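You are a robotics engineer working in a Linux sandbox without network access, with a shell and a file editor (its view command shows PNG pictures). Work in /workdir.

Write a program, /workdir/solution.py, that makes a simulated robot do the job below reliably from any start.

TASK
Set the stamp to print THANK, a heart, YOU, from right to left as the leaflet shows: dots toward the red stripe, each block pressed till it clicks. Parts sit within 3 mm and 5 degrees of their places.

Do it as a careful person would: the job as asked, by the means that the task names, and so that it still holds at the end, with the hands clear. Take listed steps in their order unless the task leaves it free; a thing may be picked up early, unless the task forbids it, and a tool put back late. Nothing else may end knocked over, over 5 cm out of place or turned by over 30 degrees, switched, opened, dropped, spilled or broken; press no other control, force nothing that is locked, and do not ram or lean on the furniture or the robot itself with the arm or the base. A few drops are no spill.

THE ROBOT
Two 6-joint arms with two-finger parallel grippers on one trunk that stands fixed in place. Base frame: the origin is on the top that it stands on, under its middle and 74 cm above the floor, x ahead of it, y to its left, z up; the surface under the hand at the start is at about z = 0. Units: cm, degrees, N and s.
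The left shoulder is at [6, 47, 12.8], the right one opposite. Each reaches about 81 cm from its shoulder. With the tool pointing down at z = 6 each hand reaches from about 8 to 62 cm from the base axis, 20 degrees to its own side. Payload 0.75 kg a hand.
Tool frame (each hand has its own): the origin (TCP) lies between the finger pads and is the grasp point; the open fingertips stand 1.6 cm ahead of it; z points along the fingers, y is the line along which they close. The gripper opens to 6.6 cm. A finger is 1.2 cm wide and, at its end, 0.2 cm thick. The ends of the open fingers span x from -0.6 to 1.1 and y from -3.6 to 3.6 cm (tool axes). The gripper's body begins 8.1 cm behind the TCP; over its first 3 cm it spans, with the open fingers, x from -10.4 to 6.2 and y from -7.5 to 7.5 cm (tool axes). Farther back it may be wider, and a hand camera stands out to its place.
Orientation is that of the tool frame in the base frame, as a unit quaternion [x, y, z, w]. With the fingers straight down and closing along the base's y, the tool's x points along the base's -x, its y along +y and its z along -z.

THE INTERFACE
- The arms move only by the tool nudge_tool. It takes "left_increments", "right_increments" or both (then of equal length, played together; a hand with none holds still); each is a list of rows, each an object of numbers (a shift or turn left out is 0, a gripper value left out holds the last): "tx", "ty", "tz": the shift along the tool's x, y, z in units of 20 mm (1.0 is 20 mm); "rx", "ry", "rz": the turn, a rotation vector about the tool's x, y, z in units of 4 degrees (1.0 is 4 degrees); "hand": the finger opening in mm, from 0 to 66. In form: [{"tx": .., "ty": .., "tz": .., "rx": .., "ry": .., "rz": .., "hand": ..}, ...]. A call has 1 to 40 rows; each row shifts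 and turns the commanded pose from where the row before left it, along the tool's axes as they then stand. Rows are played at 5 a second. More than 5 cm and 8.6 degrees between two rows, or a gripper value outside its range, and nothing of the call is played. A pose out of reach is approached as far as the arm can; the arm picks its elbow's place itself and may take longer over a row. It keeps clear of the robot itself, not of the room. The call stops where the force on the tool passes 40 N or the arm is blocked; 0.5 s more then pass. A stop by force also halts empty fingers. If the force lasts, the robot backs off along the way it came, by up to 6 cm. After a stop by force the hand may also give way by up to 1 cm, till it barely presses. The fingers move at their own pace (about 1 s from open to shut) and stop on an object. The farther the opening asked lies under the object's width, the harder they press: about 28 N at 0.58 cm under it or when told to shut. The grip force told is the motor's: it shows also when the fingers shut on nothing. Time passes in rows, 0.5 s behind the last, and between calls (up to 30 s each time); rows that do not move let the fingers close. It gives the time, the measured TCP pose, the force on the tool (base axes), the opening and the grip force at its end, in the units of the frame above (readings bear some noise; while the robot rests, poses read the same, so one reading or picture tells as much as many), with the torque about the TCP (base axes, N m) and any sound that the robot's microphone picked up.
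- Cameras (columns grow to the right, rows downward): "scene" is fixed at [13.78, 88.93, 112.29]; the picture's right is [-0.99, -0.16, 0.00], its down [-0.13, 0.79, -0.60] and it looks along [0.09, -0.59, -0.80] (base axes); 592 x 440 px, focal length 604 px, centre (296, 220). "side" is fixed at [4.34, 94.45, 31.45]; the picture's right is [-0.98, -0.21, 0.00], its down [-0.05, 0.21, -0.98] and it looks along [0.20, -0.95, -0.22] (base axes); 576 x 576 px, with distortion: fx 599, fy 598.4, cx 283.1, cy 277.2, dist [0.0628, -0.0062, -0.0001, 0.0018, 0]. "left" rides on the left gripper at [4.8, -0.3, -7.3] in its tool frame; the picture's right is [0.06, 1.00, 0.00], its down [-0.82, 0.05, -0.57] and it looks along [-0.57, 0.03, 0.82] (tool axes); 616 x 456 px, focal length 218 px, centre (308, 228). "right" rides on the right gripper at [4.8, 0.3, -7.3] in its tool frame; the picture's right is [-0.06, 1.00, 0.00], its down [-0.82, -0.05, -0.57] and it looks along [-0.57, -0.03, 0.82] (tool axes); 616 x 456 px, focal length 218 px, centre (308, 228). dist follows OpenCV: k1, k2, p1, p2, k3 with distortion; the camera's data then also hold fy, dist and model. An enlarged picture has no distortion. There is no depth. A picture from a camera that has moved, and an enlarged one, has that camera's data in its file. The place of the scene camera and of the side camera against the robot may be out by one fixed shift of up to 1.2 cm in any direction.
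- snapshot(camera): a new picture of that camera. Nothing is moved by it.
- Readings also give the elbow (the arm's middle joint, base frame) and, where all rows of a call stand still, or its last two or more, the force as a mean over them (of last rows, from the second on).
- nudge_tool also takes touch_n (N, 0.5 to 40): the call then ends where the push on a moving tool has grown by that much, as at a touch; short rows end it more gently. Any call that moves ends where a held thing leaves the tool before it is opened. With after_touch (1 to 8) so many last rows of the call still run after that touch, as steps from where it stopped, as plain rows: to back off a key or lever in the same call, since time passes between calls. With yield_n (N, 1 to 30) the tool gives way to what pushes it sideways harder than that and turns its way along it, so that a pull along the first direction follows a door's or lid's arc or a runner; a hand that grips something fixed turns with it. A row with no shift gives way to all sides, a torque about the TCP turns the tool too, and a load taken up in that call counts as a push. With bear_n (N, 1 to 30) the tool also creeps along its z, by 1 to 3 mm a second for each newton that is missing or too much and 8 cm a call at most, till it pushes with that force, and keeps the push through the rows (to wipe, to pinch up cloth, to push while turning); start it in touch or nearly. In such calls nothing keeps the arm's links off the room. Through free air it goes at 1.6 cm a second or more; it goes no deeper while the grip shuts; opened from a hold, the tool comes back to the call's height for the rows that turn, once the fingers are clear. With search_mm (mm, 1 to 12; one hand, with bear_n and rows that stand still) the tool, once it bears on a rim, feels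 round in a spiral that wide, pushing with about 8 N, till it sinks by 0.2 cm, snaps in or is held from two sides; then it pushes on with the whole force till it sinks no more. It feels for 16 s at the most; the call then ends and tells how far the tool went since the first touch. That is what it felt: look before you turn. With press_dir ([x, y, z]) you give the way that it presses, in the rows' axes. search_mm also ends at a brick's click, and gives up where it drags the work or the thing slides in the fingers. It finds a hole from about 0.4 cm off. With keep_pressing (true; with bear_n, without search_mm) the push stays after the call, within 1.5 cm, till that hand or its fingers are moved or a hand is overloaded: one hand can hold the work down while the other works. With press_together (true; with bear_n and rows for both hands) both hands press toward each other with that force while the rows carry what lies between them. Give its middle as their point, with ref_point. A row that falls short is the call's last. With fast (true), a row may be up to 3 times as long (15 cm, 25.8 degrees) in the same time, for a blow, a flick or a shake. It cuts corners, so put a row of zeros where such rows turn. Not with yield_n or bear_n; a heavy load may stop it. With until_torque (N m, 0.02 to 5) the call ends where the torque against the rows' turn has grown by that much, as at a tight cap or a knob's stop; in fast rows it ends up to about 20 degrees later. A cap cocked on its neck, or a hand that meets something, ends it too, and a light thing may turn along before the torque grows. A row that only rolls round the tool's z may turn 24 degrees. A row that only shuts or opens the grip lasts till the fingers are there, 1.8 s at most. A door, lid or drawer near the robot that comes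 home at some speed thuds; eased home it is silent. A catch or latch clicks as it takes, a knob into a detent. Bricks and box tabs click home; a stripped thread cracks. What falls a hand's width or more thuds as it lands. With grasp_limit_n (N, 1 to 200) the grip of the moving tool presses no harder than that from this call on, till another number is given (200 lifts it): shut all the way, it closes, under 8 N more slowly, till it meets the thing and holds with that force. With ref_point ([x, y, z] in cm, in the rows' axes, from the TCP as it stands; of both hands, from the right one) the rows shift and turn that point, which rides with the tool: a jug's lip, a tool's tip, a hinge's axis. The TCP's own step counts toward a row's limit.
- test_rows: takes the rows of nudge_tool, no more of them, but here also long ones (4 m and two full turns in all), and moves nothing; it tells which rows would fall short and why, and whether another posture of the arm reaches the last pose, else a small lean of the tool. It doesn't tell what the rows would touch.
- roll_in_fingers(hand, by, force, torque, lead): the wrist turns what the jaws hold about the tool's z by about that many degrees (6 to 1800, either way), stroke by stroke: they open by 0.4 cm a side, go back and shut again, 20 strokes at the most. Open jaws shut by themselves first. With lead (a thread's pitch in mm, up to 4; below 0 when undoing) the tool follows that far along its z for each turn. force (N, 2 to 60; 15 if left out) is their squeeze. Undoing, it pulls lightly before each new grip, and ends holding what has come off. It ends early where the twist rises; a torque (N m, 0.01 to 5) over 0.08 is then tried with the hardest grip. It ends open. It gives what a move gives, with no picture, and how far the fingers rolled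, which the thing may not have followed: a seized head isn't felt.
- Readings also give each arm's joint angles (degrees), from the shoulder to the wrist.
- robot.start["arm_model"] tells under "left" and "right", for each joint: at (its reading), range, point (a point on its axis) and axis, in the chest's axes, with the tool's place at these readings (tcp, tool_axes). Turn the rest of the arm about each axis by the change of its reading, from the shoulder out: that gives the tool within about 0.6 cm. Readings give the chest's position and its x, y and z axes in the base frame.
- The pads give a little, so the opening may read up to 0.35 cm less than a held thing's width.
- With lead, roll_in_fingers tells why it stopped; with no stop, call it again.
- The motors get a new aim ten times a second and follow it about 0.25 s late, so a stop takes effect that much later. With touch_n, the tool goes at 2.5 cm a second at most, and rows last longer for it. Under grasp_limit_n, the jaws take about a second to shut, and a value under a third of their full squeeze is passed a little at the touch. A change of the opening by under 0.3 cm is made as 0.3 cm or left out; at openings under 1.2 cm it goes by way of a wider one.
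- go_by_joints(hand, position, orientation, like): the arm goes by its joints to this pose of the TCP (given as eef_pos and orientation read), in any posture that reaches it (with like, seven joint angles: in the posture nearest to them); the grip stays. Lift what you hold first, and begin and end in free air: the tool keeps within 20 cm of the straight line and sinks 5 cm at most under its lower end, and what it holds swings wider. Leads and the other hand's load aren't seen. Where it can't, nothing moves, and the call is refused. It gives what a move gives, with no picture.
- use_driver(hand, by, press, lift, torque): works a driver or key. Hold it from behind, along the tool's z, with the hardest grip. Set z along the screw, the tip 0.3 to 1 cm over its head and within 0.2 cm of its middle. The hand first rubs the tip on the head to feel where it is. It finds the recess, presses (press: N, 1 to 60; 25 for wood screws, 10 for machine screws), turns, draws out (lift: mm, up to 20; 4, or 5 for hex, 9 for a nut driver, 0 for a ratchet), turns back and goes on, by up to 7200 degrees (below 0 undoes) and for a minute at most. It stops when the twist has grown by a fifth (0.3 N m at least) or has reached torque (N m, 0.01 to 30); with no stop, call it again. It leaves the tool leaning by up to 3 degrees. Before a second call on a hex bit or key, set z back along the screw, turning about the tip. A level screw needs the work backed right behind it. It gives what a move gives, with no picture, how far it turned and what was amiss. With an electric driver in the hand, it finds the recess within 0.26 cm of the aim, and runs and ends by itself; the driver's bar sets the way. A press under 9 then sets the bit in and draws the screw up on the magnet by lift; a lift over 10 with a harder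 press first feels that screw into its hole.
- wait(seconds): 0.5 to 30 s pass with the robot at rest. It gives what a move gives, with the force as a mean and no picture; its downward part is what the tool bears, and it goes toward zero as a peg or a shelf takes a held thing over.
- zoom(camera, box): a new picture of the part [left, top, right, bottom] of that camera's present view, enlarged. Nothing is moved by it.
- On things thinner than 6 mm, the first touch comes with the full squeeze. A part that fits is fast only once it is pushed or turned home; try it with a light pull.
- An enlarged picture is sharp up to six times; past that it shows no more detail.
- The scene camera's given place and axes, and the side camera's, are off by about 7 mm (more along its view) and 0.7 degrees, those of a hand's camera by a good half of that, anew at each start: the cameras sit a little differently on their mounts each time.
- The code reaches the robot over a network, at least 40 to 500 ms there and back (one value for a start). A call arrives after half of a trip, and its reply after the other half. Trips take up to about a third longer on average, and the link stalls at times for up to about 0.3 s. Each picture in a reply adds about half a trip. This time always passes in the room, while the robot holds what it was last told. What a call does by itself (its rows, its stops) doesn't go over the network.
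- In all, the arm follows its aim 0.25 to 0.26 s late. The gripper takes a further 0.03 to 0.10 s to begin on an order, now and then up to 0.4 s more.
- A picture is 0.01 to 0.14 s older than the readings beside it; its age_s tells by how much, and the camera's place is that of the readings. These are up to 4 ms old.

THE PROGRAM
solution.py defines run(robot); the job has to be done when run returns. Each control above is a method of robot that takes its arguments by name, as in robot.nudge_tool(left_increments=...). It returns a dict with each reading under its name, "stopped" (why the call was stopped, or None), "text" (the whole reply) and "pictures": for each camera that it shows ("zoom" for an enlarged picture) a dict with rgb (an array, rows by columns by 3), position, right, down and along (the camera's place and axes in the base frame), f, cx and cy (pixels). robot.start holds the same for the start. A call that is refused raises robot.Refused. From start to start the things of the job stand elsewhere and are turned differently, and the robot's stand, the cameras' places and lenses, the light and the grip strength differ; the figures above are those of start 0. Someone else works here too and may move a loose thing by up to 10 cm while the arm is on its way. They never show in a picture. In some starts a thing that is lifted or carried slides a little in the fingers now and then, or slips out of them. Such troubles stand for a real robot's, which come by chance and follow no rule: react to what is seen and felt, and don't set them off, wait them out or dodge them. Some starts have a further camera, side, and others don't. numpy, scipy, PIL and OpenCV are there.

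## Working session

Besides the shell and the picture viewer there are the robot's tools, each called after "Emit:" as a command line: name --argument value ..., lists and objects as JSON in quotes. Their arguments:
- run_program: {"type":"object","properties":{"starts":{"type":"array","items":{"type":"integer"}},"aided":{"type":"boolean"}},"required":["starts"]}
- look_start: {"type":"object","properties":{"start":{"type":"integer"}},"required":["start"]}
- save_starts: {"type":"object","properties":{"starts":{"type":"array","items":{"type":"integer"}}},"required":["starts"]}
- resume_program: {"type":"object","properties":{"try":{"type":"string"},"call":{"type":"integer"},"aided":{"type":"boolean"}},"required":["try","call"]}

Start 0 reads:
clock: 0.0
left_eef_pos: [42.31, 31.52, 22.38]
left_orientation: [0.002, 1.0, 0.004, -0.01]
left_contact_force: [0.4, -0.1, -0.3]
left_ft_torque: [0.04, 0.01, 0.0]
left_gripper_width: 6.61
left_gripper_force: 0.0
left_joint angles: [23.1, 7.7, 0.0, 81.1, 0.0, 92.4, 22.9]
left_elbow: [15.1, 43.1, 41.7]
right_eef_pos: [34.97, -3.88, 22.2]
right_orientation: [-0.004, 1.0, -0.009, -0.006]
right_contact_force: [-1.9, -2.1, -1.3]
right_ft_torque: [0.03, -0.01, -0.02]
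right_gripper_width: 6.61
right_gripper_force: 0.0
right_joint angles: [56.1, 42.0, 0.0, 26.4, 0.1, 112.9, 55.6]
right_elbow: [19.7, -26.69, 31.1]
chest position: [0.01, -0.02, 12.8]
chest axes: [[1.0, 0.0, 0.0], [0.0, 1.0, 0.0], [0.0, 0.0, 1.0]]
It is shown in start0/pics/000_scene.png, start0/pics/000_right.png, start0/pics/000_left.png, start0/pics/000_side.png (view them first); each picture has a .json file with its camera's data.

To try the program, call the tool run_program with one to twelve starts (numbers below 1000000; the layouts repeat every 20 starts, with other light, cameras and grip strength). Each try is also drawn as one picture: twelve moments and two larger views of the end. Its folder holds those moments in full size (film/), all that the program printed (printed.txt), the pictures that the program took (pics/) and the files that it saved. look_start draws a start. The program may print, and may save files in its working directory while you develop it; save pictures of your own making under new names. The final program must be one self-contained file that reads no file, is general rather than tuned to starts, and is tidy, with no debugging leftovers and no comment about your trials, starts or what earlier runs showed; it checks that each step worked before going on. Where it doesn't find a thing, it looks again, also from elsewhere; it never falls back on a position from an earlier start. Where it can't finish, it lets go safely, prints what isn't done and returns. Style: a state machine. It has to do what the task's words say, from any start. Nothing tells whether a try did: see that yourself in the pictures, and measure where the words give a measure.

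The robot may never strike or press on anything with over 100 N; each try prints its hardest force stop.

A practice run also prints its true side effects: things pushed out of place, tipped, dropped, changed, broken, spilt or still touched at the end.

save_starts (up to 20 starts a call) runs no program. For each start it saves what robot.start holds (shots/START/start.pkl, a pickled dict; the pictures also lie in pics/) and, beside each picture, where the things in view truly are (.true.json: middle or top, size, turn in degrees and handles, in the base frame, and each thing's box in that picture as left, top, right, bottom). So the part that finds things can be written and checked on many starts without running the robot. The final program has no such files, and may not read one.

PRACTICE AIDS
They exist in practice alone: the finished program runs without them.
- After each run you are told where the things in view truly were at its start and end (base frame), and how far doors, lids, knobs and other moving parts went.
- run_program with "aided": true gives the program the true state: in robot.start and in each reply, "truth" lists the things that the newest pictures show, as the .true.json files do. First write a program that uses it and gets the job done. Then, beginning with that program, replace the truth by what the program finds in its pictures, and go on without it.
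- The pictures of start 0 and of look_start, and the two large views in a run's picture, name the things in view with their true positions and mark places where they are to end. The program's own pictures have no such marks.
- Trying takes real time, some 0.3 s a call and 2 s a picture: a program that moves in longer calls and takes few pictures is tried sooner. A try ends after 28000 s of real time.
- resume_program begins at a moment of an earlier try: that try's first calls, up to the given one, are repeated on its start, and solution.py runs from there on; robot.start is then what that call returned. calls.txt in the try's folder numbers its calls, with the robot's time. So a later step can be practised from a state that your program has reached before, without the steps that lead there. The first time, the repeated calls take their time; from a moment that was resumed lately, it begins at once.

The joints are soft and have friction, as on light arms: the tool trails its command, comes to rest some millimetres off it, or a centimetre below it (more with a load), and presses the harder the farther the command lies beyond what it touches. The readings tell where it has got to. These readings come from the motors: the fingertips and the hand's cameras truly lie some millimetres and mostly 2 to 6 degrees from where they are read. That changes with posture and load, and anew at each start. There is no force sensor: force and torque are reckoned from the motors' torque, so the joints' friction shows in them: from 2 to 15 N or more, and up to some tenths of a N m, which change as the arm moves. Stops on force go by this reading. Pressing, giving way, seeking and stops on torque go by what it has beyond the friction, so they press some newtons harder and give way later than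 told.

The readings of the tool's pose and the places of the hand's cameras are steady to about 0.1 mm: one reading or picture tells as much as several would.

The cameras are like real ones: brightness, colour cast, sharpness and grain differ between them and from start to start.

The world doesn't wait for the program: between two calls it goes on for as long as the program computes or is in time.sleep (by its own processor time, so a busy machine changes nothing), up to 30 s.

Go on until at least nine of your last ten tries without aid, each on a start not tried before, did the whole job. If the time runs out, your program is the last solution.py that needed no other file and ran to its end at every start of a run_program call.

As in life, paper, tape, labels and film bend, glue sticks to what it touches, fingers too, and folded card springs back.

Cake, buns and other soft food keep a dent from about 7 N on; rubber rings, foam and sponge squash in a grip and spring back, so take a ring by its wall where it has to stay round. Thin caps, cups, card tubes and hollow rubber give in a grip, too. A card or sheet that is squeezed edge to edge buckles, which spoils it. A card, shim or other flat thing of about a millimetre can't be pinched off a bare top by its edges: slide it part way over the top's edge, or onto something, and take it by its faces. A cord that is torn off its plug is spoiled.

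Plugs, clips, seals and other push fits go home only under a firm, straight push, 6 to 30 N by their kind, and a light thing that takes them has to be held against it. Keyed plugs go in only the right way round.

```bash
cd /workdir; ls -laR . | head -60; nproc; free -g; python3 -V; python3 -c "import cv2, scipy, numpy; print(cv2.__version__, scipy.__version__, numpy.__version__)"
```

```text
.:
total 16
drwxr-xr-x  4 agent agent 4096 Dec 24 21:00 .
drwxr-xr-x 22 root  root  4096 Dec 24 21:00 ..
drwxr-xr-x  2 agent agent 4096 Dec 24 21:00 pics
drwxr-xr-x  3 agent agent 4096 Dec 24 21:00 start0

./pics:
total 8
drwxr-xr-x 2 agent agent 4096 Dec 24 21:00 .
drwxr-xr-x 4 agent agent 4096 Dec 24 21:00 ..

./start0:
total 12
drwxr-xr-x 3 agent agent 4096 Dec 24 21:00 .
drwxr-xr-x 4 agent agent 4096 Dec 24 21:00 ..
drwxr-xr-x 2 agent agent 4096 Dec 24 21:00 pics

./start0/pics:
total 1584
drwxr-xr-x 2 agent agent   4096 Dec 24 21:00 .
drwxr-xr-x 3 agent agent   4096 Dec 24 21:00 ..
-rw-r--r-- 1 agent agent    192 Jan  1  1970 000_left.json
-rw-r--r-- 1 agent agent 379676 Jan  1  1970 000_left.png
-rw-r--r-- 1 agent agent    194 Jan  1  1970 000_right.json
-rw-r--r-- 1 agent agent 321984 Jan  1  1970 000_right.png
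-rw-r--r-- 1 agent agent    194 Jan  1  1970 000_scene.json
-rw-r--r-- 1 agent agent 436835 Jan  1  1970 000_scene.png
-rw-r--r-- 1 agent agent    274 Jan  1  1970 000_side.json
-rw-r--r-- 1 agent agent 452785 Jan  1  1970 000_side.png
2
               total        used        free      shared  buff/cache   available
Mem:               3           0           3           0           0           3
Swap:              0           0           0
Python 3.13.15
4.12.0 1.16.1 2.3.5
```

View /workdir/start0/pics/000_scene.png

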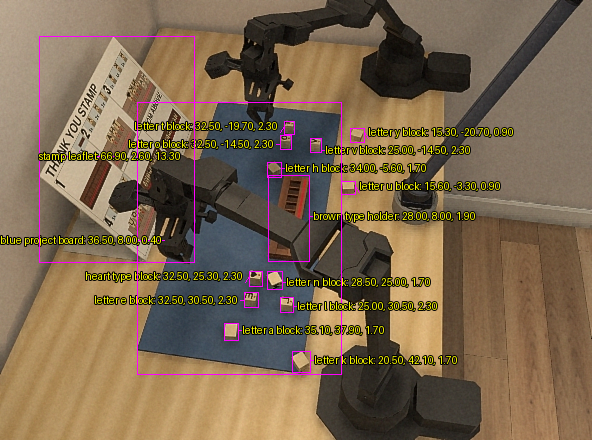

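View /workdir/start0/pics/000_right.png

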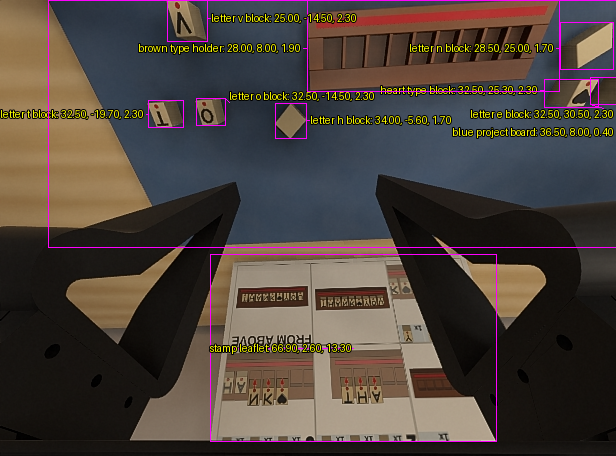

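View /workdir/start0/pics/000_left.png

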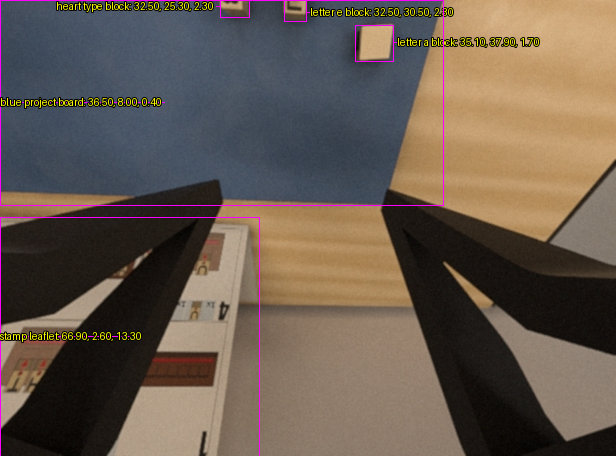

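View /workdir/start0/pics/000_side.png

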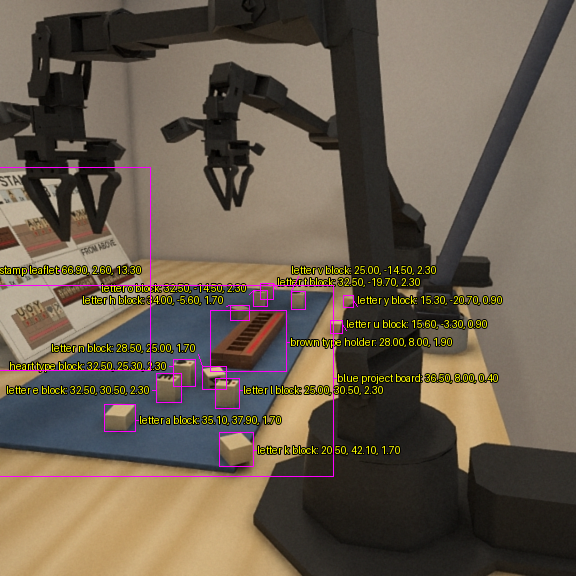

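Emit:
save_starts --starts '[0,1,2,3,4,5,6,7,8,9,10,11,12,13,14,15,16,17,18,19]'

```text
shots/0: start.pkl, pics/000_scene.true.json, pics/000_right.true.json, pics/000_left.true.json, pics/000_side.true.json
shots/1: start.pkl, pics/000_scene.true.json, pics/000_right.true.json, pics/000_left.true.json, pics/000_side.true.json
shots/2: start.pkl, pics/000_scene.true.json, pics/000_right.true.json, pics/000_left.true.json, pics/000_side.true.json
shots/3: start.pkl, pics/000_scene.true.json, pics/000_right.true.json, pics/000_left.true.json, pics/000_side.true.json
shots/4: start.pkl, pics/000_scene.true.json, pics/000_right.true.json, pics/000_left.true.json, pics/000_side.true.json
shots/5: start.pkl, pics/000_scene.true.json, pics/000_right.true.json, pics/000_left.true.json, pics/000_side.true.json
shots/6: start.pkl, pics/000_scene.true.json, pics/000_right.true.json, pics/000_left.true.json, pics/000_side.true.json
shots/7: start.pkl, pics/000_scene.true.json, pics/000_right.true.json, pics/000_left.true.json, pics/000_side.true.json
shots/8: start.pkl, pics/000_scene.true.json, pics/000_right.true.json, pics/000_left.true.json, pics/000_side.true.json
shots/9: start.pkl, pics/000_scene.true.json, pics/000_right.true.json, pics/000_left.true.json, pics/000_side.true.json
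shots/10: start.pkl, pics/000_scene.true.json, pics/000_right.true.json, pics/000_left.true.json, pics/000_side.true.json
shots/11: start.pkl, pics/000_scene.true.json, pics/000_right.true.json, pics/000_left.true.json, pics/000_side.true.json
shots/12: start.pkl, pics/000_scene.true.json, pics/000_right.true.json, pics/000_left.true.json, pics/000_side.true.json
shots/13: start.pkl, pics/000_scene.true.json, pics/000_right.true.json, pics/000_left.true.json, pics/000_side.true.json
shots/14: start.pkl, pics/000_scene.true.json, pics/000_right.true.json, pics/000_left.true.json, pics/000_side.true.json
shots/15: start.pkl, pics/000_scene.true.json, pics/000_right.true.json, pics/000_left.true.json, pics/000_side.true.json
shots/16: start.pkl, pics/000_scene.true.json, pics/000_right.true.json, pics/000_left.true.json, pics/000_side.true.json
shots/17: start.pkl, pics/000_scene.true.json, pics/000_right.true.json, pics/000_left.true.json, pics/000_side.true.json
shots/18: start.pkl, pics/000_scene.true.json, pics/000_right.true.json, pics/000_left.true.json, pics/000_side.true.json
shots/19: start.pkl, pics/000_scene.true.json, pics/000_right.true.json, pics/000_left.true.json, pics/000_side.true.json
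```

```bash
cd /workdir; cat start0/pics/*.json
```

```text
{"position": [37.68, 31.18, 29.87], "right": [-0.0566, 0.9983, 0.009], "down": [0.8285, 0.042, 0.5584], "along": [0.5572, 0.039, -0.8295], "f": 217.5, "cx": 308.0, "cy": 228.0, "age_s": 0.091}{"position": [30.31, -3.5, 29.61], "right": [0.0515, 0.9985, -0.019], "down": [0.8248, -0.0318, 0.5646], "along": [0.563, -0.0448, -0.8252], "f": 217.5, "cx": 308.0, "cy": 228.0, "age_s": 0.084}{"position": [13.78, 88.93, 112.29], "right": [-0.9875, -0.1575, 0.0], "down": [-0.1265, 0.793, -0.5959], "along": [0.0938, -0.5885, -0.803], "f": 604.4, "cx": 296.0, "cy": 220.0, "age_s": 0.08}{"position": [4.34, 94.45, 31.45], "right": [-0.9778, -0.2095, 0.0], "down": [-0.0455, 0.2124, -0.9761], "along": [0.2045, -0.9545, -0.2172], "f": 599.0, "cx": 283.1, "cy": 277.2, "fy": 598.4, "dist": [0.0628, -0.0062, -0.0001, 0.0018, 0], "model": "radial", "age_s": 0.091}
```

```bash
cd /workdir; ls shots/0 shots/0/pics; cat shots/0/pics/000_scene.true.json; python3 -c "
import pickle
s=pickle.load(open('shots/0/start.pkl','rb'))
for k,v in s.items():
    if k=='pictures':
        for c,p in v.items(): print(c,{a:(b if a!='rgb' else b.shape) for a,b in p.items()})
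    else: print(k,':',v)
"
```

```text
shots/0:
pics
start.pkl

shots/0/pics:
000_left.json
000_left.png
000_left.true.json
000_right.json
000_right.png
000_right.true.json
000_scene.json
000_scene.png
000_scene.true.json
000_side.json
000_side.png
000_side.true.json
{"time_s": 0.0, "things": [{"name": "letter a block", "centre": [35.1, 37.9, 1.7], "size": [1.8, 2.4, 3.0], "yaw": 106.0, "tilt": 90, "foot_top_z": [0.8, 2.6], "box": [224, 323, 238, 340]}, {"name": "heart type block", "centre": [32.5, 25.3, 2.3], "size": [1.8, 2.4, 3.0], "yaw": -90.0, "tilt": 0, "foot_top_z": [0.8, 3.8], "box": [249, 271, 262, 286]}, {"name": "letter k block", "centre": [20.5, 42.1, 1.7], "size": [1.8, 2.4, 3.0], "yaw": -161.0, "tilt": 90, "foot_top_z": [0.8, 2.6], "box": [292, 351, 310, 372]}, {"name": "letter n block", "centre": [28.5, 25.0, 1.7], "size": [1.8, 2.4, 3.0], "yaw": -57.0, "tilt": 90, "foot_top_z": [0.8, 2.6], "box": [267, 271, 282, 289]}, {"name": "letter h block", "centre": [34.0, -5.6, 1.7], "size": [1.8, 2.4, 3.0], "yaw": 142.0, "tilt": 90, "foot_top_z": [0.8, 2.6], "box": [267, 162, 281, 177]}, {"name": "letter o block", "centre": [32.5, -14.5, 2.3], "size": [1.8, 2.4, 3.0], "yaw": -90.0, "tilt": 0, "foot_top_z": [0.8, 3.8], "box": [280, 135, 291, 149]}, {"name": "letter t block", "centre": [32.5, -19.7, 2.3], "size": [1.8, 2.4, 3.0], "yaw": -90.0, "tilt": 0, "foot_top_z": [0.8, 3.8], "box": [284, 121, 294, 134]}, {"name": "letter u block", "centre": [15.6, -3.3, 0.9], "size": [1.8, 2.4, 3.0], "yaw": 14.0, "tilt": 90, "foot_top_z": [0.0, 1.8], "box": [341, 181, 355, 194]}, {"name": "letter y block", "centre": [15.3, -20.7, 0.9], "size": [1.8, 2.4, 3.0], "yaw": -148.0, "tilt": 90, "foot_top_z": [0.0, 1.8], "box": [350, 128, 364, 142]}, {"name": "letter e block", "centre":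 [32.5, 30.5, 2.3], "size": [1.8, 2.4, 3.0], "yaw": -90.0, "tilt": 0, "foot_top_z": [0.8, 3.8], "box": [244, 292, 258, 307]}, {"name": "brown type holder", "centre": [28.0, 8.0, 1.9], "size": [22.4, 6.0, 2.2], "yaw": -90.0, "tilt": 0, "foot_top_z": [0.8, 3.0], "box": [268, 175, 309, 261]}, {"name": "letter v block", "centre": [25.0, -14.5, 2.3], "size": [1.8, 2.4, 3.0], "yaw": -90.0, "tilt": 0, "foot_top_z": [0.8, 3.8], "box": [310, 138, 321, 152]}, {"name": "blue project board", "centre": [36.5, 8.0, 0.4], "size": [72.0, 33.0, 0.8], "yaw": -90.0, "tilt": 0, "foot_top_z": [0.0, 0.8], "box": [137, 102, 341, 374]}, {"name": "letter l block", "centre": [25.0, 30.5, 2.3], "size": [1.8, 2.4, 3.0], "yaw": -90.0, "tilt": 0, "foot_top_z": [0.8, 3.8], "box": [280, 297, 293, 312]}, {"name": "stamp leaflet", "centre": [66.9, 2.6, 13.3], "size": [42.0, 19.3, 26.5], "yaw": -90.0, "tilt": 0, "foot_top_z": [0.0, 26.5], "box": [39, 36, 194, 262]}]}stopped : None
text : clock: 0.0
left_eef_pos: [42.31, 31.52, 22.38]
left_orientation: [0.002, 1.0, 0.004, -0.01]
left_contact_force: [0.4, -0.1, -0.3]
left_ft_torque: [0.04, 0.01, 0.0]
left_gripper_width: 6.61
left_gripper_force: 0.0
left_joint angles: [23.1, 7.7, 0.0, 81.1, 0.0, 92.4, 22.9]
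left_elbow: [15.1, 43.1, 41.7]
right_eef_pos: [34.97, -3.88, 22.2]
right_orientation: [-0.004, 1.0, -0.009, -0.006]
right_contact_force: [-1.9, -2.1, -1.3]
right_ft_torque: [0.03, -0.01, -0.02]
right_gripper_width: 6.61
right_gripper_force: 0.0
right_joint angles: [56.1, 42.0, 0.0, 26.4, 0.1, 112.9, 55.6]
right_elbow: [19.7, -26.69, 31.1]
chest position: [0.01, -0.02, 12.8]
chest axes: [[1.0, 0.0, 0.0], [0.0, 1.0, 0.0], [0.0, 0.0, 1.0]]
clock : 0.0
left_eef_pos : [42.31, 31.52, 22.38]
left_orientation : [0.002, 1.0, 0.004, -0.01]
left_contact_force : [0.4, -0.1, -0.3]
left_ft_torque : [0.04, 0.01, 0.0]
left_gripper_width : 6.61
left_gripper_force : 0.0
left_joint angles : [23.1, 7.7, 0.0, 81.1, 0.0, 92.4, 22.9]
left_elbow : [15.1, 43.1, 41.7]
right_eef_pos : [34.97, -3.88, 22.2]
right_orientation : [-0.004, 1.0, -0.009, -0.006]
right_contact_force : [-1.9, -2.1, -1.3]
right_ft_torque : [0.03, -0.01, -0.02]
right_gripper_width : 6.61
right_gripper_force : 0.0
right_joint angles : [56.1, 42.0, 0.0, 26.4, 0.1, 112.9, 55.6]
right_elbow : [19.7, -26.69, 31.1]
chest position : [0.01, -0.02, 12.8]
chest axes : [[1.0, 0.0, 0.0], [0.0, 1.0, 0.0], [0.0, 0.0, 1.0]]
scene {'position': array([ 13.78,  88.93, 112.29]), 'right': array([-0.9875, -0.1575,  0.    ]), 'down': array([-0.1265,  0.793 , -0.5959]), 'along': array([ 0.0938, -0.5885, -0.803 ]), 'f': 604.4, 'cx': 296.0, 'cy': 220.0, 'age_s': 0.08, 'rgb': (440, 592, 3)}
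right {'position': array([30.31, -3.5 , 29.61]), 'right': array([ 0.0515,  0.9985, -0.019 ]), 'down': array([ 0.8248, -0.0318,  0.5646]), 'along': array([ 0.563 , -0.0448, -0.8252]), 'f': 217.5, 'cx': 308.0, 'cy': 228.0, 'age_s': 0.084, 'rgb': (456, 616, 3)}
left {'position': array([37.68, 31.18, 29.87]), 'right': array([-0.0566,  0.9983,  0.009 ]), 'down': array([0.8285, 0.042 , 0.5584]), 'along': array([ 0.5572,  0.039 , -0.8295]), 'f': 217.5, 'cx': 308.0, 'cy': 228.0, 'age_s': 0.091, 'rgb': (456, 616, 3)}
side {'position': array([ 4.34, 94.45, 31.45]), 'right': array([-0.9778, -0.2095,  0.    ]), 'down': array([-0.0455,  0.2124, -0.9761]), 'along': array([ 0.2045, -0.9545, -0.2172]), 'f': 599.0, 'cx': 283.1, 'cy': 277.2, 'fy': 598.4, 'dist': array([ 0.0628, -0.0062, -0.0001,  0.0018,  0.    ]), 'model': 'radial', 'age_s': 0.091, 'rgb': (576, 576, 3)}
arm_model : {'left': {'at': [23.1, 7.72, 0.0, 81.14, 0.0, 92.41, 22.88], 'range': [[-175.0, 175.0], [-104.0, 70.0], [0.0, 0.0], [2.0, 178.0], [-175.0, 175.0], [-105.0, 126.0], [-175.0, 175.0]], 'point': [[6.0, 47.0, -4.8], [6.0, 47.0, 0.0], [6.0, 47.0, 0.0], [15.13, 43.1, 28.93], [33.53, 35.26, 29.33], [42.72, 31.34, 29.53], [42.51, 31.43, 19.06]], 'axis': [[0.0, 0.0, -1.0], [0.3923, 0.9198, 0.0], [0.0, 0.0, 0.0], [0.3923, 0.9198, 0.0], [-0.9196, 0.3923, -0.02], [0.3923, 0.9198, 0.0], [0.0203, -0.0087, 0.9998]], 'slides': [False, False, False, False, False, False, False], 'tcp': [42.32, 31.51, 9.56], 'tool_axes': [[-0.9998, 0.0029, 0.0196], [0.0031, 1.0, 0.0086], [-0.0195, 0.0087, -0.9998]]}, 'right': {'at': [56.08, 41.99, 0.0, 26.4, 0.08, 112.87, 55.59], 'range': [[-175.0, 175.0], [-104.0, 70.0], [0.0, 0.0], [2.0, 178.0], [-175.0, 175.0], [-105.0, 126.0], [-175.0, 175.0]], 'point': [[6.0, -47.0, -4.8], [6.0, -47.0, 0.0],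 [6.0, -47.0, 0.0], [19.67, -26.67, 18.32], [30.04, -11.24, 25.68], [35.23, -3.53, 29.36], [35.09, -3.71, 18.89]], 'axis': [[0.0, 0.0, 1.0], [-0.8299, 0.558, 0.0], [0.0, 0.0, 0.0], [-0.8299, 0.558, 0.0], [0.5188, 0.7715, 0.3683], [-0.8301, 0.5576, 0.0012], [-0.0133, -0.0176, -0.9998]], 'slides': [False, False, False, False, False, False, False], 'tcp': [34.97, -3.88, 9.39], 'tool_axes': [[-0.9999, -0.0082, 0.0127], [-0.0084, 0.9998, -0.0175], [-0.0125, -0.0176, -0.9998]]}}
```

```bash
cd /workdir; cat > /tmp/a.py <<'E'
import pickle, json, numpy as np, cv2
for i in range(20):
    s=pickle.load(open(f'shots/{i}/start.pkl','rb'))
    print('---',i,list(s['pictures']), s['left_eef_pos'], s['right_eef_pos'], s['chest position'], s['pictures']['scene']['position'], s['pictures']['scene']['f'], s['pictures']['left']['f'], s['arm_model']['left']['point'][0])
    th={}
    for c in s['pictures']:
        for t in json.load(open(f'shots/{i}/pics/000_{c}.true.json'))['things']: th[t['name']]=t
    for n in sorted(th):
        t=th[n]; print('  ',n,t['centre'],t['size'] if 'block' not in n or t['size']!=[1.8,2.4,3.0] else '',t['yaw'],t['tilt'])
E
python3 /tmp/a.py
```

```text
--- 0 ['scene', 'right', 'left', 'side'] [42.31, 31.52, 22.38] [34.97, -3.88, 22.2] [0.01, -0.02, 12.8] [ 13.78  88.93 112.29] 604.4 217.5 [6.0, 47.0, -4.8]
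   blue project board [36.5, 8.0, 0.4] [72.0, 33.0, 0.8] -90.0 0
   brown type holder [28.0, 8.0, 1.9] [22.4, 6.0, 2.2] -90.0 0
   heart type block [32.5, 25.3, 2.3]  -90.0 0
   letter a block [35.1, 37.9, 1.7]  106.0 90
   letter e block [32.5, 30.5, 2.3]  -90.0 0
   letter h block [34.0, -5.6, 1.7]  142.0 90
   letter k block [20.5, 42.1, 1.7]  -161.0 90
   letter l block [25.0, 30.5, 2.3]  -90.0 0
   letter n block [28.5, 25.0, 1.7]  -57.0 90
   letter o block [32.5, -14.5, 2.3]  -90.0 0
   letter t block [32.5, -19.7, 2.3]  -90.0 0
   letter u block [15.6, -3.3, 0.9]  14.0 90
   letter v block [25.0, -14.5, 2.3]  -90.0 0
   letter y block [15.3, -20.7, 0.9]  -148.0 90
   stamp leaflet [66.9, 2.6, 13.3] [42.0, 19.3, 26.5] -90.0 0
--- 1 ['scene', 'right', 'left', 'side'] [33.13, 12.25, 22.3] [31.27, -16.29, 22.37] [-0.0, 0.02, 12.8] [-44.43  73.11 102.19] 604.4 217.5 [6.0, 47.0, -4.8]
   blue project board [26.5, 3.0, 0.4] [72.0, 33.0, 0.8] -90.0 0
   brown type holder [18.0, 3.0, 1.9] [22.4, 6.0, 2.2] -90.0 0
   heart type block [22.5, 20.3, 2.3]  -90.0 0
   letter a block [22.5, 30.7, 2.3]  -90.0 0
   letter e block [22.5, 25.5, 2.3]  -90.0 0
   letter h block [25.3, -9.6, 1.7]  43.0 90
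   letter k block [5.1, 31.3, 0.9]  -156.0 90
   letter l block [15.0, 25.5, 2.3]  -90.0 0
   letter n block [8.0, 20.1, 0.9]  -158.0 90
   letter o block [24.7, -21.2, 1.7]  -179.0 90
   letter t block [22.8, -30.2, 1.7]  115.0 90
   letter u block [6.9, -11.3, 0.9]  -175.0 90
   letter v block [15.0, -19.5, 2.3]  -90.0 0
   letter y block [9.4, -23.2, 1.5]  -180.0 108
   stamp leaflet [55.8, -1.0, 13.3] [42.0, 19.3, 26.5] -93.0 0
--- 2 ['scene', 'right', 'left', 'side'] [32.78, 13.1, 22.29] [31.25, -16.46, 26.11] [-0.0, 0.0, 12.8] [53.33 47.82 86.68] 533.8 217.5 [6.0, 47.0, -4.8]
   blue project board [31.5, 3.0, 0.4] [72.0, 33.0, 0.8] -90.0 0
   brown type holder [23.0, 3.0, 1.9] [22.4, 6.0, 2.2] -90.0 0
   heart type block [27.5, 20.3, 2.3]  -90.0 0
   letter a block [35.7, 29.3, 1.7]  66.0 90
   letter e block [27.5, 25.5, 2.3]  -90.0 0
   letter h block [27.5, -14.3, 2.3]  -90.0 0
   letter k block [22.1, 35.7, 1.7]  80.0 90
   letter l block [20.0, 25.5, 2.3]  -90.0 0
   letter n block [13.1, 22.7, 1.3]  -143.0 72
   letter o block [28.6, -18.5, 1.7]  90.0 90
   letter t block [32.4, -21.9, 1.7]  -79.0 90
   letter u block [13.4, -9.0, 0.9]  26.0 90
   letter v block [20.0, -19.5, 2.3]  -90.0 0
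   letter y block [18.8, -29.4, 1.7]  -21.0 90
   stamp leaflet [60.9, 2.3, 13.3] [42.0, 19.3, 26.5] -91.0 0
--- 3 ['scene', 'right', 'left', 'side'] [34.79, 5.61, 22.17] [28.39, -21.06, 28.6] [-0.02, 0.01, 12.79] [-39.26  64.72 107.09] 604.4 217.5 [6.0, 47.0, -4.8]
   blue project board [26.5, -2.0, 0.4] [72.0, 33.0, 0.8] -90.0 0
   brown type holder [18.0, -2.0, 1.9] [22.4, 6.0, 2.2] -90.0 0
   heart type block [22.5, 15.3, 2.3]  -90.0 0
   letter a block [22.5, 25.7, 2.3]  -90.0 0
   letter e block [22.5, 20.5, 2.3]  -90.0 0
   letter h block [26.5, -14.3, 1.7]  -10.0 90
   letter k block [5.0, 24.4, 0.9]  -180.0 90
   letter l block [15.0, 20.5, 2.3]  -90.0 0
   letter n block [6.0, 8.0, 0.9]  -158.0 90
   letter o block [26.9, -26.7, 1.7]  12.0 90
   letter t block [29.1, -32.8, 1.7]  91.0 90
   letter u block [17.6, -20.2, 1.7]  -58.0 90
   letter v block [15.0, -24.5, 2.3]  -90.0 0
   letter y block [10.6, -29.0, 1.7]  -176.0 90
   stamp leaflet [56.7, -3.9, 13.3] [42.0, 19.3, 26.5] -94.0 0
--- 4 ['scene', 'right', 'left', 'side'] [34.52, 7.38, 25.06] [30.56, -17.78, 28.86] [-0.01, -0.02, 12.8] [-11.02  44.07  87.15] 435.1 217.5 [6.0, 47.0, -4.8]
   blue project board [26.5, -2.0, 0.4] [72.0, 33.0, 0.8] -90.0 0
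   brown type holder [18.0, -2.0, 1.9] [22.4, 6.0, 2.2] -90.0 0
   heart type block [24.6, 15.6, 1.7]  -111.0 90
   letter a block [29.9, 31.0, 1.7]  -163.0 90
   letter e block [22.5, 20.5, 2.3]  -90.0 0
   letter h block [22.5, -19.3, 2.3]  -90.0 0
   letter k block [15.5, 32.8, 1.7]  94.0 90
   letter l block [15.0, 20.5, 2.3]  -90.0 0
   letter n block [15.0, 15.3, 2.3]  -90.0 0
   letter o block [22.5, -24.5, 2.3]  -90.0 0
   letter t block [27.3, -27.0, 1.7]  92.0 90
   letter u block [7.9, -13.0, 0.9]  137.0 90
   letter v block [15.0, -24.5, 2.3]  -90.0 0
   letter y block [8.4, -31.5, 0.9]  -107.0 90
   stamp leaflet [57.8, 2.8, 13.3] [42.0, 19.3, 26.5] -89.0 0
--- 5 ['scene', 'right', 'left', 'side'] [34.3, 8.21, 25.04] [28.5, -20.99, 29.47] [-0.0, -0.02, 12.78] [ 54.17 -56.39  83.11] 466.2 217.5 [6.0, 47.0, -4.8]
   blue project board [36.5, -2.0, 0.4] [72.0, 33.0, 0.8] -90.0 0
   brown type holder [28.0, -2.0, 1.9] [22.4, 6.0, 2.2] -90.0 0
   heart type block [32.5, 15.3, 2.3]  -90.0 0
   letter a block [32.5, 25.7, 2.3]  -90.0 0
   letter e block [32.5, 20.5, 2.3]  -90.0 0
   letter h block [37.5, -16.1, 1.7]  -168.0 90
   letter k block [15.3, 27.6, 0.9]  -93.0 90
   letter l block [25.0, 20.5, 2.3]  -90.0 0
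   letter n block [17.4, 6.3, 0.9]  87.0 90
   letter o block [35.5, -23.5, 1.7]  120.0 90
   letter t block [32.3, -35.2, 1.7]  -71.0 90
   letter u block [28.0, -20.1, 1.7]  68.0 90
   letter v block [25.0, -24.5, 2.3]  -90.0 0
   letter y block [27.5, -28.3, 1.7]  164.0 90
   stamp leaflet [66.4, -2.7, 13.3] [42.0, 19.3, 26.5] -86.0 0
--- 6 ['scene', 'right', 'left', 'side'] [33.52, 10.95, 22.25] [30.12, -18.47, 25.72] [-0.01, -0.0, 12.8] [-15.35 -35.75  86.23] 444.2 217.5 [6.0, 47.0, -4.8]
   blue project board [26.5, -2.0, 0.4] [72.0, 33.0, 0.8] -90.0 0
   brown type holder [18.0, -2.0, 1.9] [22.4, 6.0, 2.2] -90.0 0
   heart type block [22.1, 12.8, 1.7]  14.0 90
   letter a block [25.7, 31.0, 1.7]  -109.0 90
   letter e block [22.5, 20.5, 2.3]  -90.0 0
   letter h block [24.2, -14.6, 1.7]  -130.0 90
   letter k block [18.6, 29.1, 1.7]  -133.0 90
   letter l block [15.0, 20.5, 2.3]  -90.0 0
   letter n block [16.9, 13.1, 1.7]  108.0 90
   letter o block [27.5, -25.1, 1.7]  177.0 90
   letter t block [22.8, -32.0, 1.7]  145.0 90
   letter u block [7.3, -22.9, 0.9]  -105.0 90
   letter v block [15.0, -24.5, 2.3]  -90.0 0
   letter y block [15.4, -32.8, 1.7]  -141.0 90
   stamp leaflet [57.8, -2.0, 13.3] [42.0, 19.3, 26.5] -90.0 0
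--- 7 ['scene', 'right', 'left', 'side'] [39.41, 46.82, 20.19] [28.98, -30.31, 35.28] [-0.01, 0.0, 12.79] [-6.91 48.71 90.54] 552.0 217.5 [6.0, 47.0, -4.8]
   blue project board [36.5, -12.0, 0.4] [72.0, 33.0, 0.8] -90.0 0
   brown type holder [28.0, -12.0, 1.9] [22.4, 6.0, 2.2] -90.0 0
   heart type block [36.7, 6.7, 1.7]  -115.0 90
   letter a block [42.1, 16.7, 1.7]  -47.0 90
   letter e block [32.5, 10.5, 2.3]  -90.0 0
   letter h block [37.0, -22.8, 1.7]  -143.0 90
   letter k block [25.2, 22.7, 1.7]  -99.0 90
   letter l block [25.0, 10.5, 2.3]  -90.0 0
   letter n block [30.4, 3.3, 1.7]  165.0 90
   letter o block [32.5, -34.5, 2.3]  -90.0 0
   letter t block [38.2, -37.0, 1.7]  -169.0 90
   letter u block [20.3, -28.0, 1.7]  178.0 90
   letter v block [25.0, -34.5, 2.3]  -90.0 0
   letter y block [27.9, -44.3, 1.7]  -135.0 90Traceback (most recent call last):
  File "/tmp/a.py", line 9, in <module>
    t=th[n]; print('  ',n,t['centre'],t['size'] if 'block' not in n or t['size']!=[1.8,2.4,3.0] else '',t['yaw'],t['tilt'])
                                      ~^^^^^^^^
KeyError: 'size'
```

```bash
cd /workdir; cat > /tmp/a.py <<'E'
import pickle, json, numpy as np, cv2
for i in range(7,20):
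    s=pickle.load(open(f'shots/{i}/start.pkl','rb'))
    print('---',i,list(s['pictures']), s['left_eef_pos'], s['right_eef_pos'], s['chest position'], s['pictures']['scene']['position'], s['pictures']['scene']['f'], s['pictures']['left']['f'], s['arm_model']['left']['point'][0])
    th={}
    for c in s['pictures']:
        for t in json.load(open(f'shots/{i}/pics/000_{c}.true.json'))['things']: th[t['name']]=t
    for n in sorted(th):
        t=th[n]
        if 'size' not in t: print('   ',t); continue
        print('  ',n,t['centre'],t['size'] if 'block' not in n or t['size']!=[1.8,2.4,3.0] else '',t['yaw'],t['tilt'])
E
python3 /tmp/a.py
```

```text
--- 7 ['scene', 'right', 'left', 'side'] [39.41, 46.82, 20.19] [28.98, -30.31, 35.28] [-0.01, 0.0, 12.79] [-6.91 48.71 90.54] 552.0 217.5 [6.0, 47.0, -4.8]
   blue project board [36.5, -12.0, 0.4] [72.0, 33.0, 0.8] -90.0 0
   brown type holder [28.0, -12.0, 1.9] [22.4, 6.0, 2.2] -90.0 0
   heart type block [36.7, 6.7, 1.7]  -115.0 90
   letter a block [42.1, 16.7, 1.7]  -47.0 90
   letter e block [32.5, 10.5, 2.3]  -90.0 0
   letter h block [37.0, -22.8, 1.7]  -143.0 90
   letter k block [25.2, 22.7, 1.7]  -99.0 90
   letter l block [25.0, 10.5, 2.3]  -90.0 0
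   letter n block [30.4, 3.3, 1.7]  165.0 90
   letter o block [32.5, -34.5, 2.3]  -90.0 0
   letter t block [38.2, -37.0, 1.7]  -169.0 90
   letter u block [20.3, -28.0, 1.7]  178.0 90
   letter v block [25.0, -34.5, 2.3]  -90.0 0
   letter y block [27.9, -44.3, 1.7]  -135.0 90
    {'name': 'teal box lid', 'centre': [40.0, 85.8, 0.2], 'moves': 'turns', 'axis': [-1.0, 0.0, 0.0], 'pivot': [40.0, 93.5, 0.2], 'now': 0.0, 'shut_open': [90.0, 0.0]}
    {'name': 'teal box lid flap', 'centre': [40.0, 76.4, 0.2], 'handles': [[40.0, 75.3, 0.2]], 'moves': 'turns', 'axis': [-1.0, 0.0, 0.0], 'pivot': [40.0, 78.2, 0.2], 'now': 0.0, 'shut_open': [90.0, 0.0]}
--- 8 ['scene', 'right', 'left', 'side'] [34.69, 6.24, 22.24] [39.19, -28.2, 22.43] [0.0, 0.0, 12.8] [-17.05  52.67  70.74] 526.4 217.5 [6.0, 47.0, -4.8]
   blue project board [31.5, -7.0, 0.4] [72.0, 33.0, 0.8] -90.0 0
   brown type holder [23.0, -7.0, 1.9] [22.4, 6.0, 2.2] -90.0 0
   heart type block [31.7, 10.3, 1.7]  77.0 90
   letter a block [29.6, 22.7, 1.7]  83.0 90
   letter e block [27.5, 15.5, 2.3]  -90.0 0
   letter h block [31.6, -22.1, 1.7]  59.0 90
   letter k block [17.0, 26.3, 1.7]  166.0 90
   letter l block [20.0, 15.5, 2.3]  -90.0 0
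   letter n block [13.3, 12.1, 1.3]  -154.0 90
   letter o block [29.2, -29.2, 1.7]  -14.0 90
   letter t block [31.3, -33.7, 1.7]  75.0 90
   letter u block [12.9, -17.6, 1.2]  -167.0 90
   letter v block [20.0, -29.5, 2.3]  -90.0 0
   letter y block [23.8, -35.7, 1.7]  17.0 90
   stamp leaflet [60.6, -2.4, 13.3] [42.0, 19.3, 26.5] -90.0 0
--- 9 ['scene', 'right', 'left', 'side'] [39.61, 47.12, 29.55] [27.74, -31.38, 30.33] [0.01, -0.0, 12.82] [-24.38  52.5   86.6 ] 604.4 217.5 [6.0, 47.0, -4.8]
   blue project board [31.5, -7.0, 0.4] [72.0, 33.0, 0.8] -90.0 0
   brown type holder [23.0, -7.0, 1.9] [22.4, 6.0, 2.2] -90.0 0
   heart type block [32.0, 8.3, 1.7]  -93.0 90
   letter a block [27.5, 20.7, 2.3]  -90.0 0
   letter e block [27.5, 15.5, 2.3]  -90.0 0
   letter h block [30.9, -25.9, 1.7]  24.0 90
   letter k block [10.2, 17.2, 0.9]  86.0 90
   letter n block [13.3, 1.6, 1.3]  -105.0 90
   letter o block [31.9, -31.6, 1.7]  -55.0 90
   letter t block [28.6, -39.1, 1.7]  91.0 90
   letter u block [17.0, -25.3, 1.7]  166.0 90
   letter v block [20.0, -29.5, 2.3]  -90.0 0
   letter y block [22.9, -40.8, 1.7]  -103.0 90
   stamp leaflet [59.5, -15.8, 13.3] [42.0, 19.3, 26.5] -91.0 0
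--- 10 ['scene', 'right', 'left', 'side'] [36.22, 20.85, 22.37] [33.47, -10.68, 22.26] [0.01, -0.0, 12.81] [-11.42 -29.22  86.91] 507.2 217.5 [6.0, 47.0, -4.8]
   blue project board [36.5, 3.0, 0.4] [72.0, 33.0, 0.8] -90.0 0
   brown type holder [28.0, 3.0, 1.9] [22.4, 6.0, 2.2] -90.0 0
   heart type block [36.6, 21.2, 1.7]  82.0 90
   letter a block [41.7, 33.5, 1.7]  138.0 90
   letter e block [32.5, 25.5, 2.3]  -90.0 0
   letter h block [35.0, -12.9, 1.7]  -147.0 90
   letter k block [25.5, 41.0, 0.9]  -71.0 90
   letter l block [25.0, 25.5, 2.3]  -90.0 0
   letter n block [28.4, 19.1, 1.7]  29.0 90
   letter o block [32.1, -22.1, 1.7]  -162.0 90
   letter t block [37.7, -24.6, 1.7]  36.0 90
   letter u block [15.8, -14.7, 0.9]  -86.0 90
   letter v block [25.0, -19.5, 2.3]  -90.0 0
   letter y block [20.2, -24.8, 1.7]  -180.0 90
   stamp leaflet [65.2, 6.1, 13.3] [42.0, 19.3, 26.5] -92.0 0
--- 11 ['scene', 'right', 'left', 'side'] [31.57, 15.86, 22.34] [32.97, -12.3, 22.31] [-0.0, -0.0, 12.79] [-32.57  78.99  88.62] 604.4 217.5 [6.0, 47.0, -4.8]
   blue project board [36.5, 3.0, 0.4] [72.0, 33.0, 0.8] -90.0 0
   brown type holder [28.0, 3.0, 1.9] [22.4, 6.0, 2.2] -90.0 0
   heart type block [35.5, 17.2, 1.7]  68.0 90
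   letter a block [35.3, 29.6, 1.7]  -73.0 90
   letter e block [32.5, 25.5, 2.3]  -90.0 0
   letter h block [34.2, -12.3, 1.7]  -102.0 90
   letter k block [20.3, 30.2, 1.7]  167.0 90
   letter l block [25.0, 25.5, 2.3]  -90.0 0
   letter n block [20.5, 14.9, 1.7]  -168.0 90
   letter o block [32.5, -19.5, 2.3]  -90.0 0
   letter t block [32.5, -24.7, 2.3]  -90.0 0
   letter u block [18.2, -7.2, 0.9]  -120.0 90
   letter v block [25.0, -19.5, 2.3]  -90.0 0
   letter y block [21.5, -25.2, 1.7]  112.0 90
   stamp leaflet [66.9, 0.1, 13.3] [42.0, 19.3, 26.5] -86.0 0
--- 12 ['scene', 'right', 'left', 'side'] [28.26, 5.8, 27.3] [34.65, -23.2, 22.48] [-0.01, 0.02, 12.8] [54.96 63.14 62.39] 558.4 217.5 [6.0, 47.0, -4.8]
   blue project board [31.5, -2.0, 0.4] [72.0, 33.0, 0.8] -90.0 0
   brown type holder [23.0, -2.0, 1.9] [22.4, 6.0, 2.2] -90.0 0
   heart type block [32.1, 7.8, 1.7]  -164.0 90
   letter a block [27.5, 25.7, 2.3]  -90.0 0
   letter e block [27.5, 20.5, 2.3]  -90.0 0
   letter h block [32.5, -17.6, 1.7]  161.0 90
   letter k block [23.1, 29.0, 1.7]  148.0 90
   letter l block [20.0, 20.5, 2.3]  -90.0 0
   letter n block [15.4, 8.8, 1.7]  -176.0 90
   letter o block [27.8, -22.1, 1.7]  59.0 90
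   letter t block [29.7, -28.9, 1.7]  -79.0 90
   letter u block [13.4, -19.5, 0.9]  172.0 90
   letter v block [20.0, -24.5, 2.3]  -90.0 0
   letter y block [16.0, -26.9, 1.7]  155.0 90
   stamp leaflet [61.0, -5.4, 13.3] [42.0, 19.3, 26.5] -88.0 0
--- 13 ['scene', 'right', 'left', 'side'] [34.04, 9.2, 24.83] [36.49, -20.31, 22.41] [-0.0, 0.0, 12.81] [58.35 54.53 79.12] 503.1 217.5 [6.0, 47.0, -4.8]
   blue project board [36.5, 3.0, 0.4] [72.0, 33.0, 0.8] -90.0 0
   brown type holder [28.0, 3.0, 1.9] [22.4, 6.0, 2.2] -90.0 0
   heart type block [37.0, 14.0, 1.7]  143.0 90
   letter a block [32.5, 30.7, 2.3]  -90.0 0
   letter e block [32.5, 25.5, 2.3]  -90.0 0
   letter h block [37.5, -14.8, 1.7]  1.0 90
   letter k block [20.1, 29.8, 1.7]  164.0 90
   letter l block [25.0, 25.5, 2.3]  -90.0 0
   letter n block [20.3, 11.2, 1.7]  -166.0 90
   letter o block [33.6, -20.2, 1.7]  157.0 90
   letter t block [39.4, -31.4, 1.7]  129.0 90
   letter u block [27.7, -12.7, 1.7]  41.0 90
   letter v block [25.0, -19.5, 2.3]  -90.0 0
   letter y block [24.3, -32.0, 1.7]  -109.0 90
   stamp leaflet [67.5, 1.9, 13.3] [42.0, 19.3, 26.5] -91.0 0
--- 14 ['scene', 'right', 'left', 'side'] [34.93, 4.83, 22.17] [28.16, -21.44, 31.83] [-0.0, -0.01, 12.81] [  9.5   82.91 102.67] 604.4 217.5 [6.0, 47.0, -4.8]
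   blue project board [36.5, -2.0, 0.4] [72.0, 33.0, 0.8] -90.0 0
   brown type holder [28.0, -2.0, 1.9] [22.4, 6.0, 2.2] -90.0 0
   heart type block [36.9, 16.7, 1.7]  22.0 90
   letter a block [32.7, 29.8, 1.7]  -89.0 90
   letter e block [32.5, 20.5, 2.3]  -90.0 0
   letter h block [32.5, -19.3, 2.3]  -90.0 0
   letter k block [22.6, 26.1, 1.7]  -173.0 90
   letter l block [25.0, 20.5, 2.3]  -90.0 0
   letter n block [28.7, 14.4, 1.7]  -124.0 90
   letter o block [36.0, -22.9, 1.7]  -116.0 90
   letter t block [32.6, -35.1, 1.7]  129.0 90
   letter u block [17.3, -19.3, 0.9]  117.0 90
   letter v block [25.0, -24.5, 2.3]  -90.0 0
   letter y block [17.7, -30.2, 0.9]  69.0 90
   stamp leaflet [66.5, -7.7, 13.3] [42.0, 19.3, 26.5] -93.0 0
--- 15 ['scene', 'right', 'left', 'side'] [32.76, 13.19, 22.31] [26.47, -11.45, 28.01] [0.0, -0.0, 12.8] [-25.31  76.25 101.77] 604.4 217.5 [6.0, 47.0, -4.8]
   blue project board [36.5, 3.0, 0.4] [72.0, 33.0, 0.8] -90.0 0
   brown type holder [28.0, 3.0, 1.9] [22.4, 6.0, 2.2] -90.0 0
   heart type block [32.5, 20.3, 2.3]  -90.0 0
   letter a block [40.5, 30.1, 1.7]  -102.0 90
   letter e block [32.5, 25.5, 2.3]  -90.0 0
   letter h block [35.6, -10.2, 1.7]  -97.0 90
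   letter k block [24.8, 37.4, 1.7]  -62.0 90
   letter l block [25.0, 25.5, 2.3]  -90.0 0
   letter n block [21.1, 20.6, 1.7]  138.0 90
   letter o block [36.5, -20.4, 1.7]  49.0 90
   letter t block [32.5, -24.7, 2.3]  -90.0 0
   letter u block [18.8, -16.8, 1.3]  -174.0 90
   letter v block [25.0, -19.5, 2.3]  -90.0 0
   letter y block [18.0, -27.6, 0.9]  105.0 90
   stamp leaflet [65.3, 11.4, 13.3] [42.0, 19.3, 26.5] -91.0 0
--- 16 ['scene', 'right', 'left', 'side'] [30.39, 18.1, 25.13] [32.79, -12.73, 22.33] [-0.0, 0.0, 12.8] [66.83 63.37 68.41] 500.8 217.5 [6.0, 47.0, -4.8]
   blue project board [36.5, 3.0, 0.4] [72.0, 33.0, 0.8] -90.0 0
   brown type holder [28.0, 3.0, 1.9] [22.4, 6.0, 2.2] -90.0 0
   heart type block [34.6, 15.2, 1.7]  -144.0 90
   letter a block [42.4, 30.8, 1.7]  -143.0 90
   letter e block [32.5, 25.5, 2.3]  -90.0 0
   letter h block [34.1, -7.2, 1.7]  -57.0 90
   letter k block [23.5, 35.5, 1.7]  94.0 90
   letter l block [25.0, 25.5, 2.3]  -90.0 0
   letter n block [19.5, 22.7, 1.6]  -180.0 106
   letter o block [34.5, -21.1, 1.7]  137.0 90
   letter t block [34.3, -29.3, 1.7]  -80.0 90
   letter u block [16.0, -13.9, 0.9]  99.0 90
   letter v block [25.0, -19.5, 2.3]  -90.0 0
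   letter y block [23.0, -26.6, 1.7]  -128.0 90
   stamp leaflet [67.7, 3.8, 13.3] [42.0, 19.3, 26.5] -88.0 0
--- 17 ['scene', 'right', 'left', 'side'] [33.34, 11.62, 24.27] [33.45, -25.16, 27.61] [-0.01, 0.01, 12.79] [65.51 63.38 64.52] 588.5 217.5 [6.0, 47.0, -4.8]
   blue project board [36.5, -2.0, 0.4] [72.0, 33.0, 0.8] -90.0 0
   brown type holder [28.0, -2.0, 1.9] [22.4, 6.0, 2.2] -90.0 0
   heart type block [37.5, 18.0, 1.7]  82.0 90
   letter a block [32.1, 27.0, 1.7]  -57.0 90
   letter e block [32.5, 20.5, 2.3]  -90.0 0
   letter h block [36.5, -17.6, 1.7]  -38.0 90
   letter k block [18.4, 30.5, 1.3]  -180.0 103
   letter l block [25.0, 20.5, 2.3]  -90.0 0
   letter n block [20.3, 11.6, 1.7]  158.0 90
   letter o block [33.0, -29.3, 1.7]  -108.0 90
   letter t block [35.1, -33.6, 1.7]  -94.0 90
   letter u block [28.0, -15.8, 1.7]  -120.0 90
   letter v block [25.0, -24.5, 2.3]  -90.0 0
   letter y block [21.0, -31.8, 1.7]  152.0 90
   stamp leaflet [66.4, -0.2, 13.3] [42.0, 19.3, 26.5] -92.0 0
--- 18 ['scene', 'right', 'left', 'side'] [36.54, 20.22, 22.37] [31.75, -15.42, 22.34] [-0.0, 0.01, 12.8] [-25.02  45.48  82.85] 445.9 217.5 [6.0, 47.0, -4.8]
   blue project board [26.5, 3.0, 0.4] [72.0, 33.0, 0.8] -90.0 0
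   brown type holder [18.0, 3.0, 1.9] [22.4, 6.0, 2.2] -90.0 0
   heart type block [22.5, 20.3, 2.3]  -90.0 0
   letter a block [24.7, 29.6, 1.7]  -156.0 90
   letter e block [22.5, 25.5, 2.3]  -90.0 0
   letter h block [24.1, -15.1, 1.7]  -50.0 90
   letter k block [12.5, 36.3, 1.7]  19.0 90
   letter l block [15.0, 25.5, 2.3]  -90.0 0
   letter n block [5.6, 21.4, 0.9]  -60.0 90
   letter o block [22.5, -19.5, 2.3]  -90.0 0
   letter t block [27.7, -25.6, 1.7]  -43.0 90
   letter u block [15.5, -11.2, 1.7]  92.0 90
   letter v block [15.0, -19.5, 2.3]  -90.0 0
   letter y block [8.7, -22.6, 0.9]  -91.0 90
   stamp leaflet [56.7, 6.6, 13.3] [42.0, 19.3, 26.5] -90.0 0
--- 19 ['scene', 'right', 'left', 'side'] [32.51, 14.1, 27.08] [31.28, -16.28, 24.55] [0.01, -0.0, 12.8] [-24.15  48.17  77.27] 497.5 217.5 [6.0, 47.0, -4.8]
   blue project board [26.5, 3.0, 0.4] [72.0, 33.0, 0.8] -90.0 0
   brown type holder [18.0, 3.0, 1.9] [22.4, 6.0, 2.2] -90.0 0
   heart type block [24.8, 10.9, 1.7]  -137.0 90
   letter a block [30.1, 27.6, 1.7]  148.0 90
   letter e block [22.5, 25.5, 2.3]  -90.0 0
   letter h block [25.5, -12.0, 1.7]  -9.0 90
   letter k block [11.1, 31.2, 1.7]  -167.0 90
   letter l block [15.0, 25.5, 2.3]  -90.0 0
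   letter n block [10.4, 21.1, 1.7]  -174.0 90
   letter o block [22.9, -21.1, 1.7]  -110.0 90
   letter t block [22.5, -24.7, 2.3]  -90.0 0
   letter u block [7.4, -11.4, 0.9]  -78.0 90
   letter v block [15.0, -19.5, 2.3]  -90.0 0
   letter y block [6.4, -26.6, 0.9]  99.0 90
   stamp leaflet [55.4, -1.5, 13.3] [42.0, 19.3, 26.5] -87.0 0
```

```bash
cd /workdir; mkdir -p v; python3 -c "
import cv2, numpy as np
for k in range(2):
    ims=[cv2.imread(f'shots/{i}/pics/000_scene.png') for i in range(k*10,k*10+10)]
    print([im.shape for im in ims])
    out=np.zeros((3*480,4*640,3),np.uint8)
    for j,im in enumerate(ims):
        im=im[:480,:640]
        out[(j//4)*480:(j//4)*480+im.shape[0],(j%4)*640:(j%4)*640+im.shape[1]]=im
        cv2.putText(out,str(k*10+j),((j%4)*640+5,(j//4)*480+25),0,1,(0,255,255),2)
    cv2.imwrite(f'v/scenes{k}.jpg',out)
"
```

```text
[(440, 592, 3), (440, 592, 3), (440, 592, 3), (440, 592, 3), (440, 592, 3), (440, 592, 3), (440, 592, 3), (440, 592, 3), (440, 592, 3), (440, 592, 3)]
[(440, 592, 3), (440, 592, 3), (440, 592, 3), (440, 592, 3), (440, 592, 3), (440, 592, 3), (440, 592, 3), (440, 592, 3), (440, 592, 3), (440, 592, 3)]
```

View /workdir/v/scenes0.jpg

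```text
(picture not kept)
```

View /workdir/v/scenes1.jpg

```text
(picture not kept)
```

```bash
cd /workdir; cat > solution.py <<'E'
import numpy as np, time, pickle
def run(robot):
    print([k for k in robot.start], dir(robot))
    print(robot.start.get('truth'))
    t=time.time()
    r=robot.zoom(camera='scene', box=[40,85,270,230]); print(r['text'], list(r), {k:v for k,v in r['pictures']['zoom'].items() if k!='rgb'}, r['pictures']['zoom']['rgb'].shape)
    r=robot.zoom(camera='scene', box=[50,95,170,185])
    r=robot.zoom(camera='scene', box=[150,60,270,150])
    r=robot.zoom(camera='scene', box=[90,140,210,230])
    r=robot.zoom(camera='scene', box=[210,195,340,300])
    r=robot.zoom(camera='scene', box=[130,260,260,400]);print(r['pictures']['zoom']['rgb'].shape)
    r=robot.snapshot(camera='right'); print(r['text'], list(r['pictures']))
    r=robot.nudge_tool(right_increments=[{'tz':0.5}]*4)
    print(r['text'], list(r), list(r['pictures']))
    print(r.get('truth'))
    r=robot.test_rows(right_increments=[{'tz':0.5}]*4+[{'ty':60}])
    print(r)
    r=robot.wait(seconds=0.5)
    print(r['text'], list(r))
    print(time.time()-t)
E
```

```text
(no output)
```

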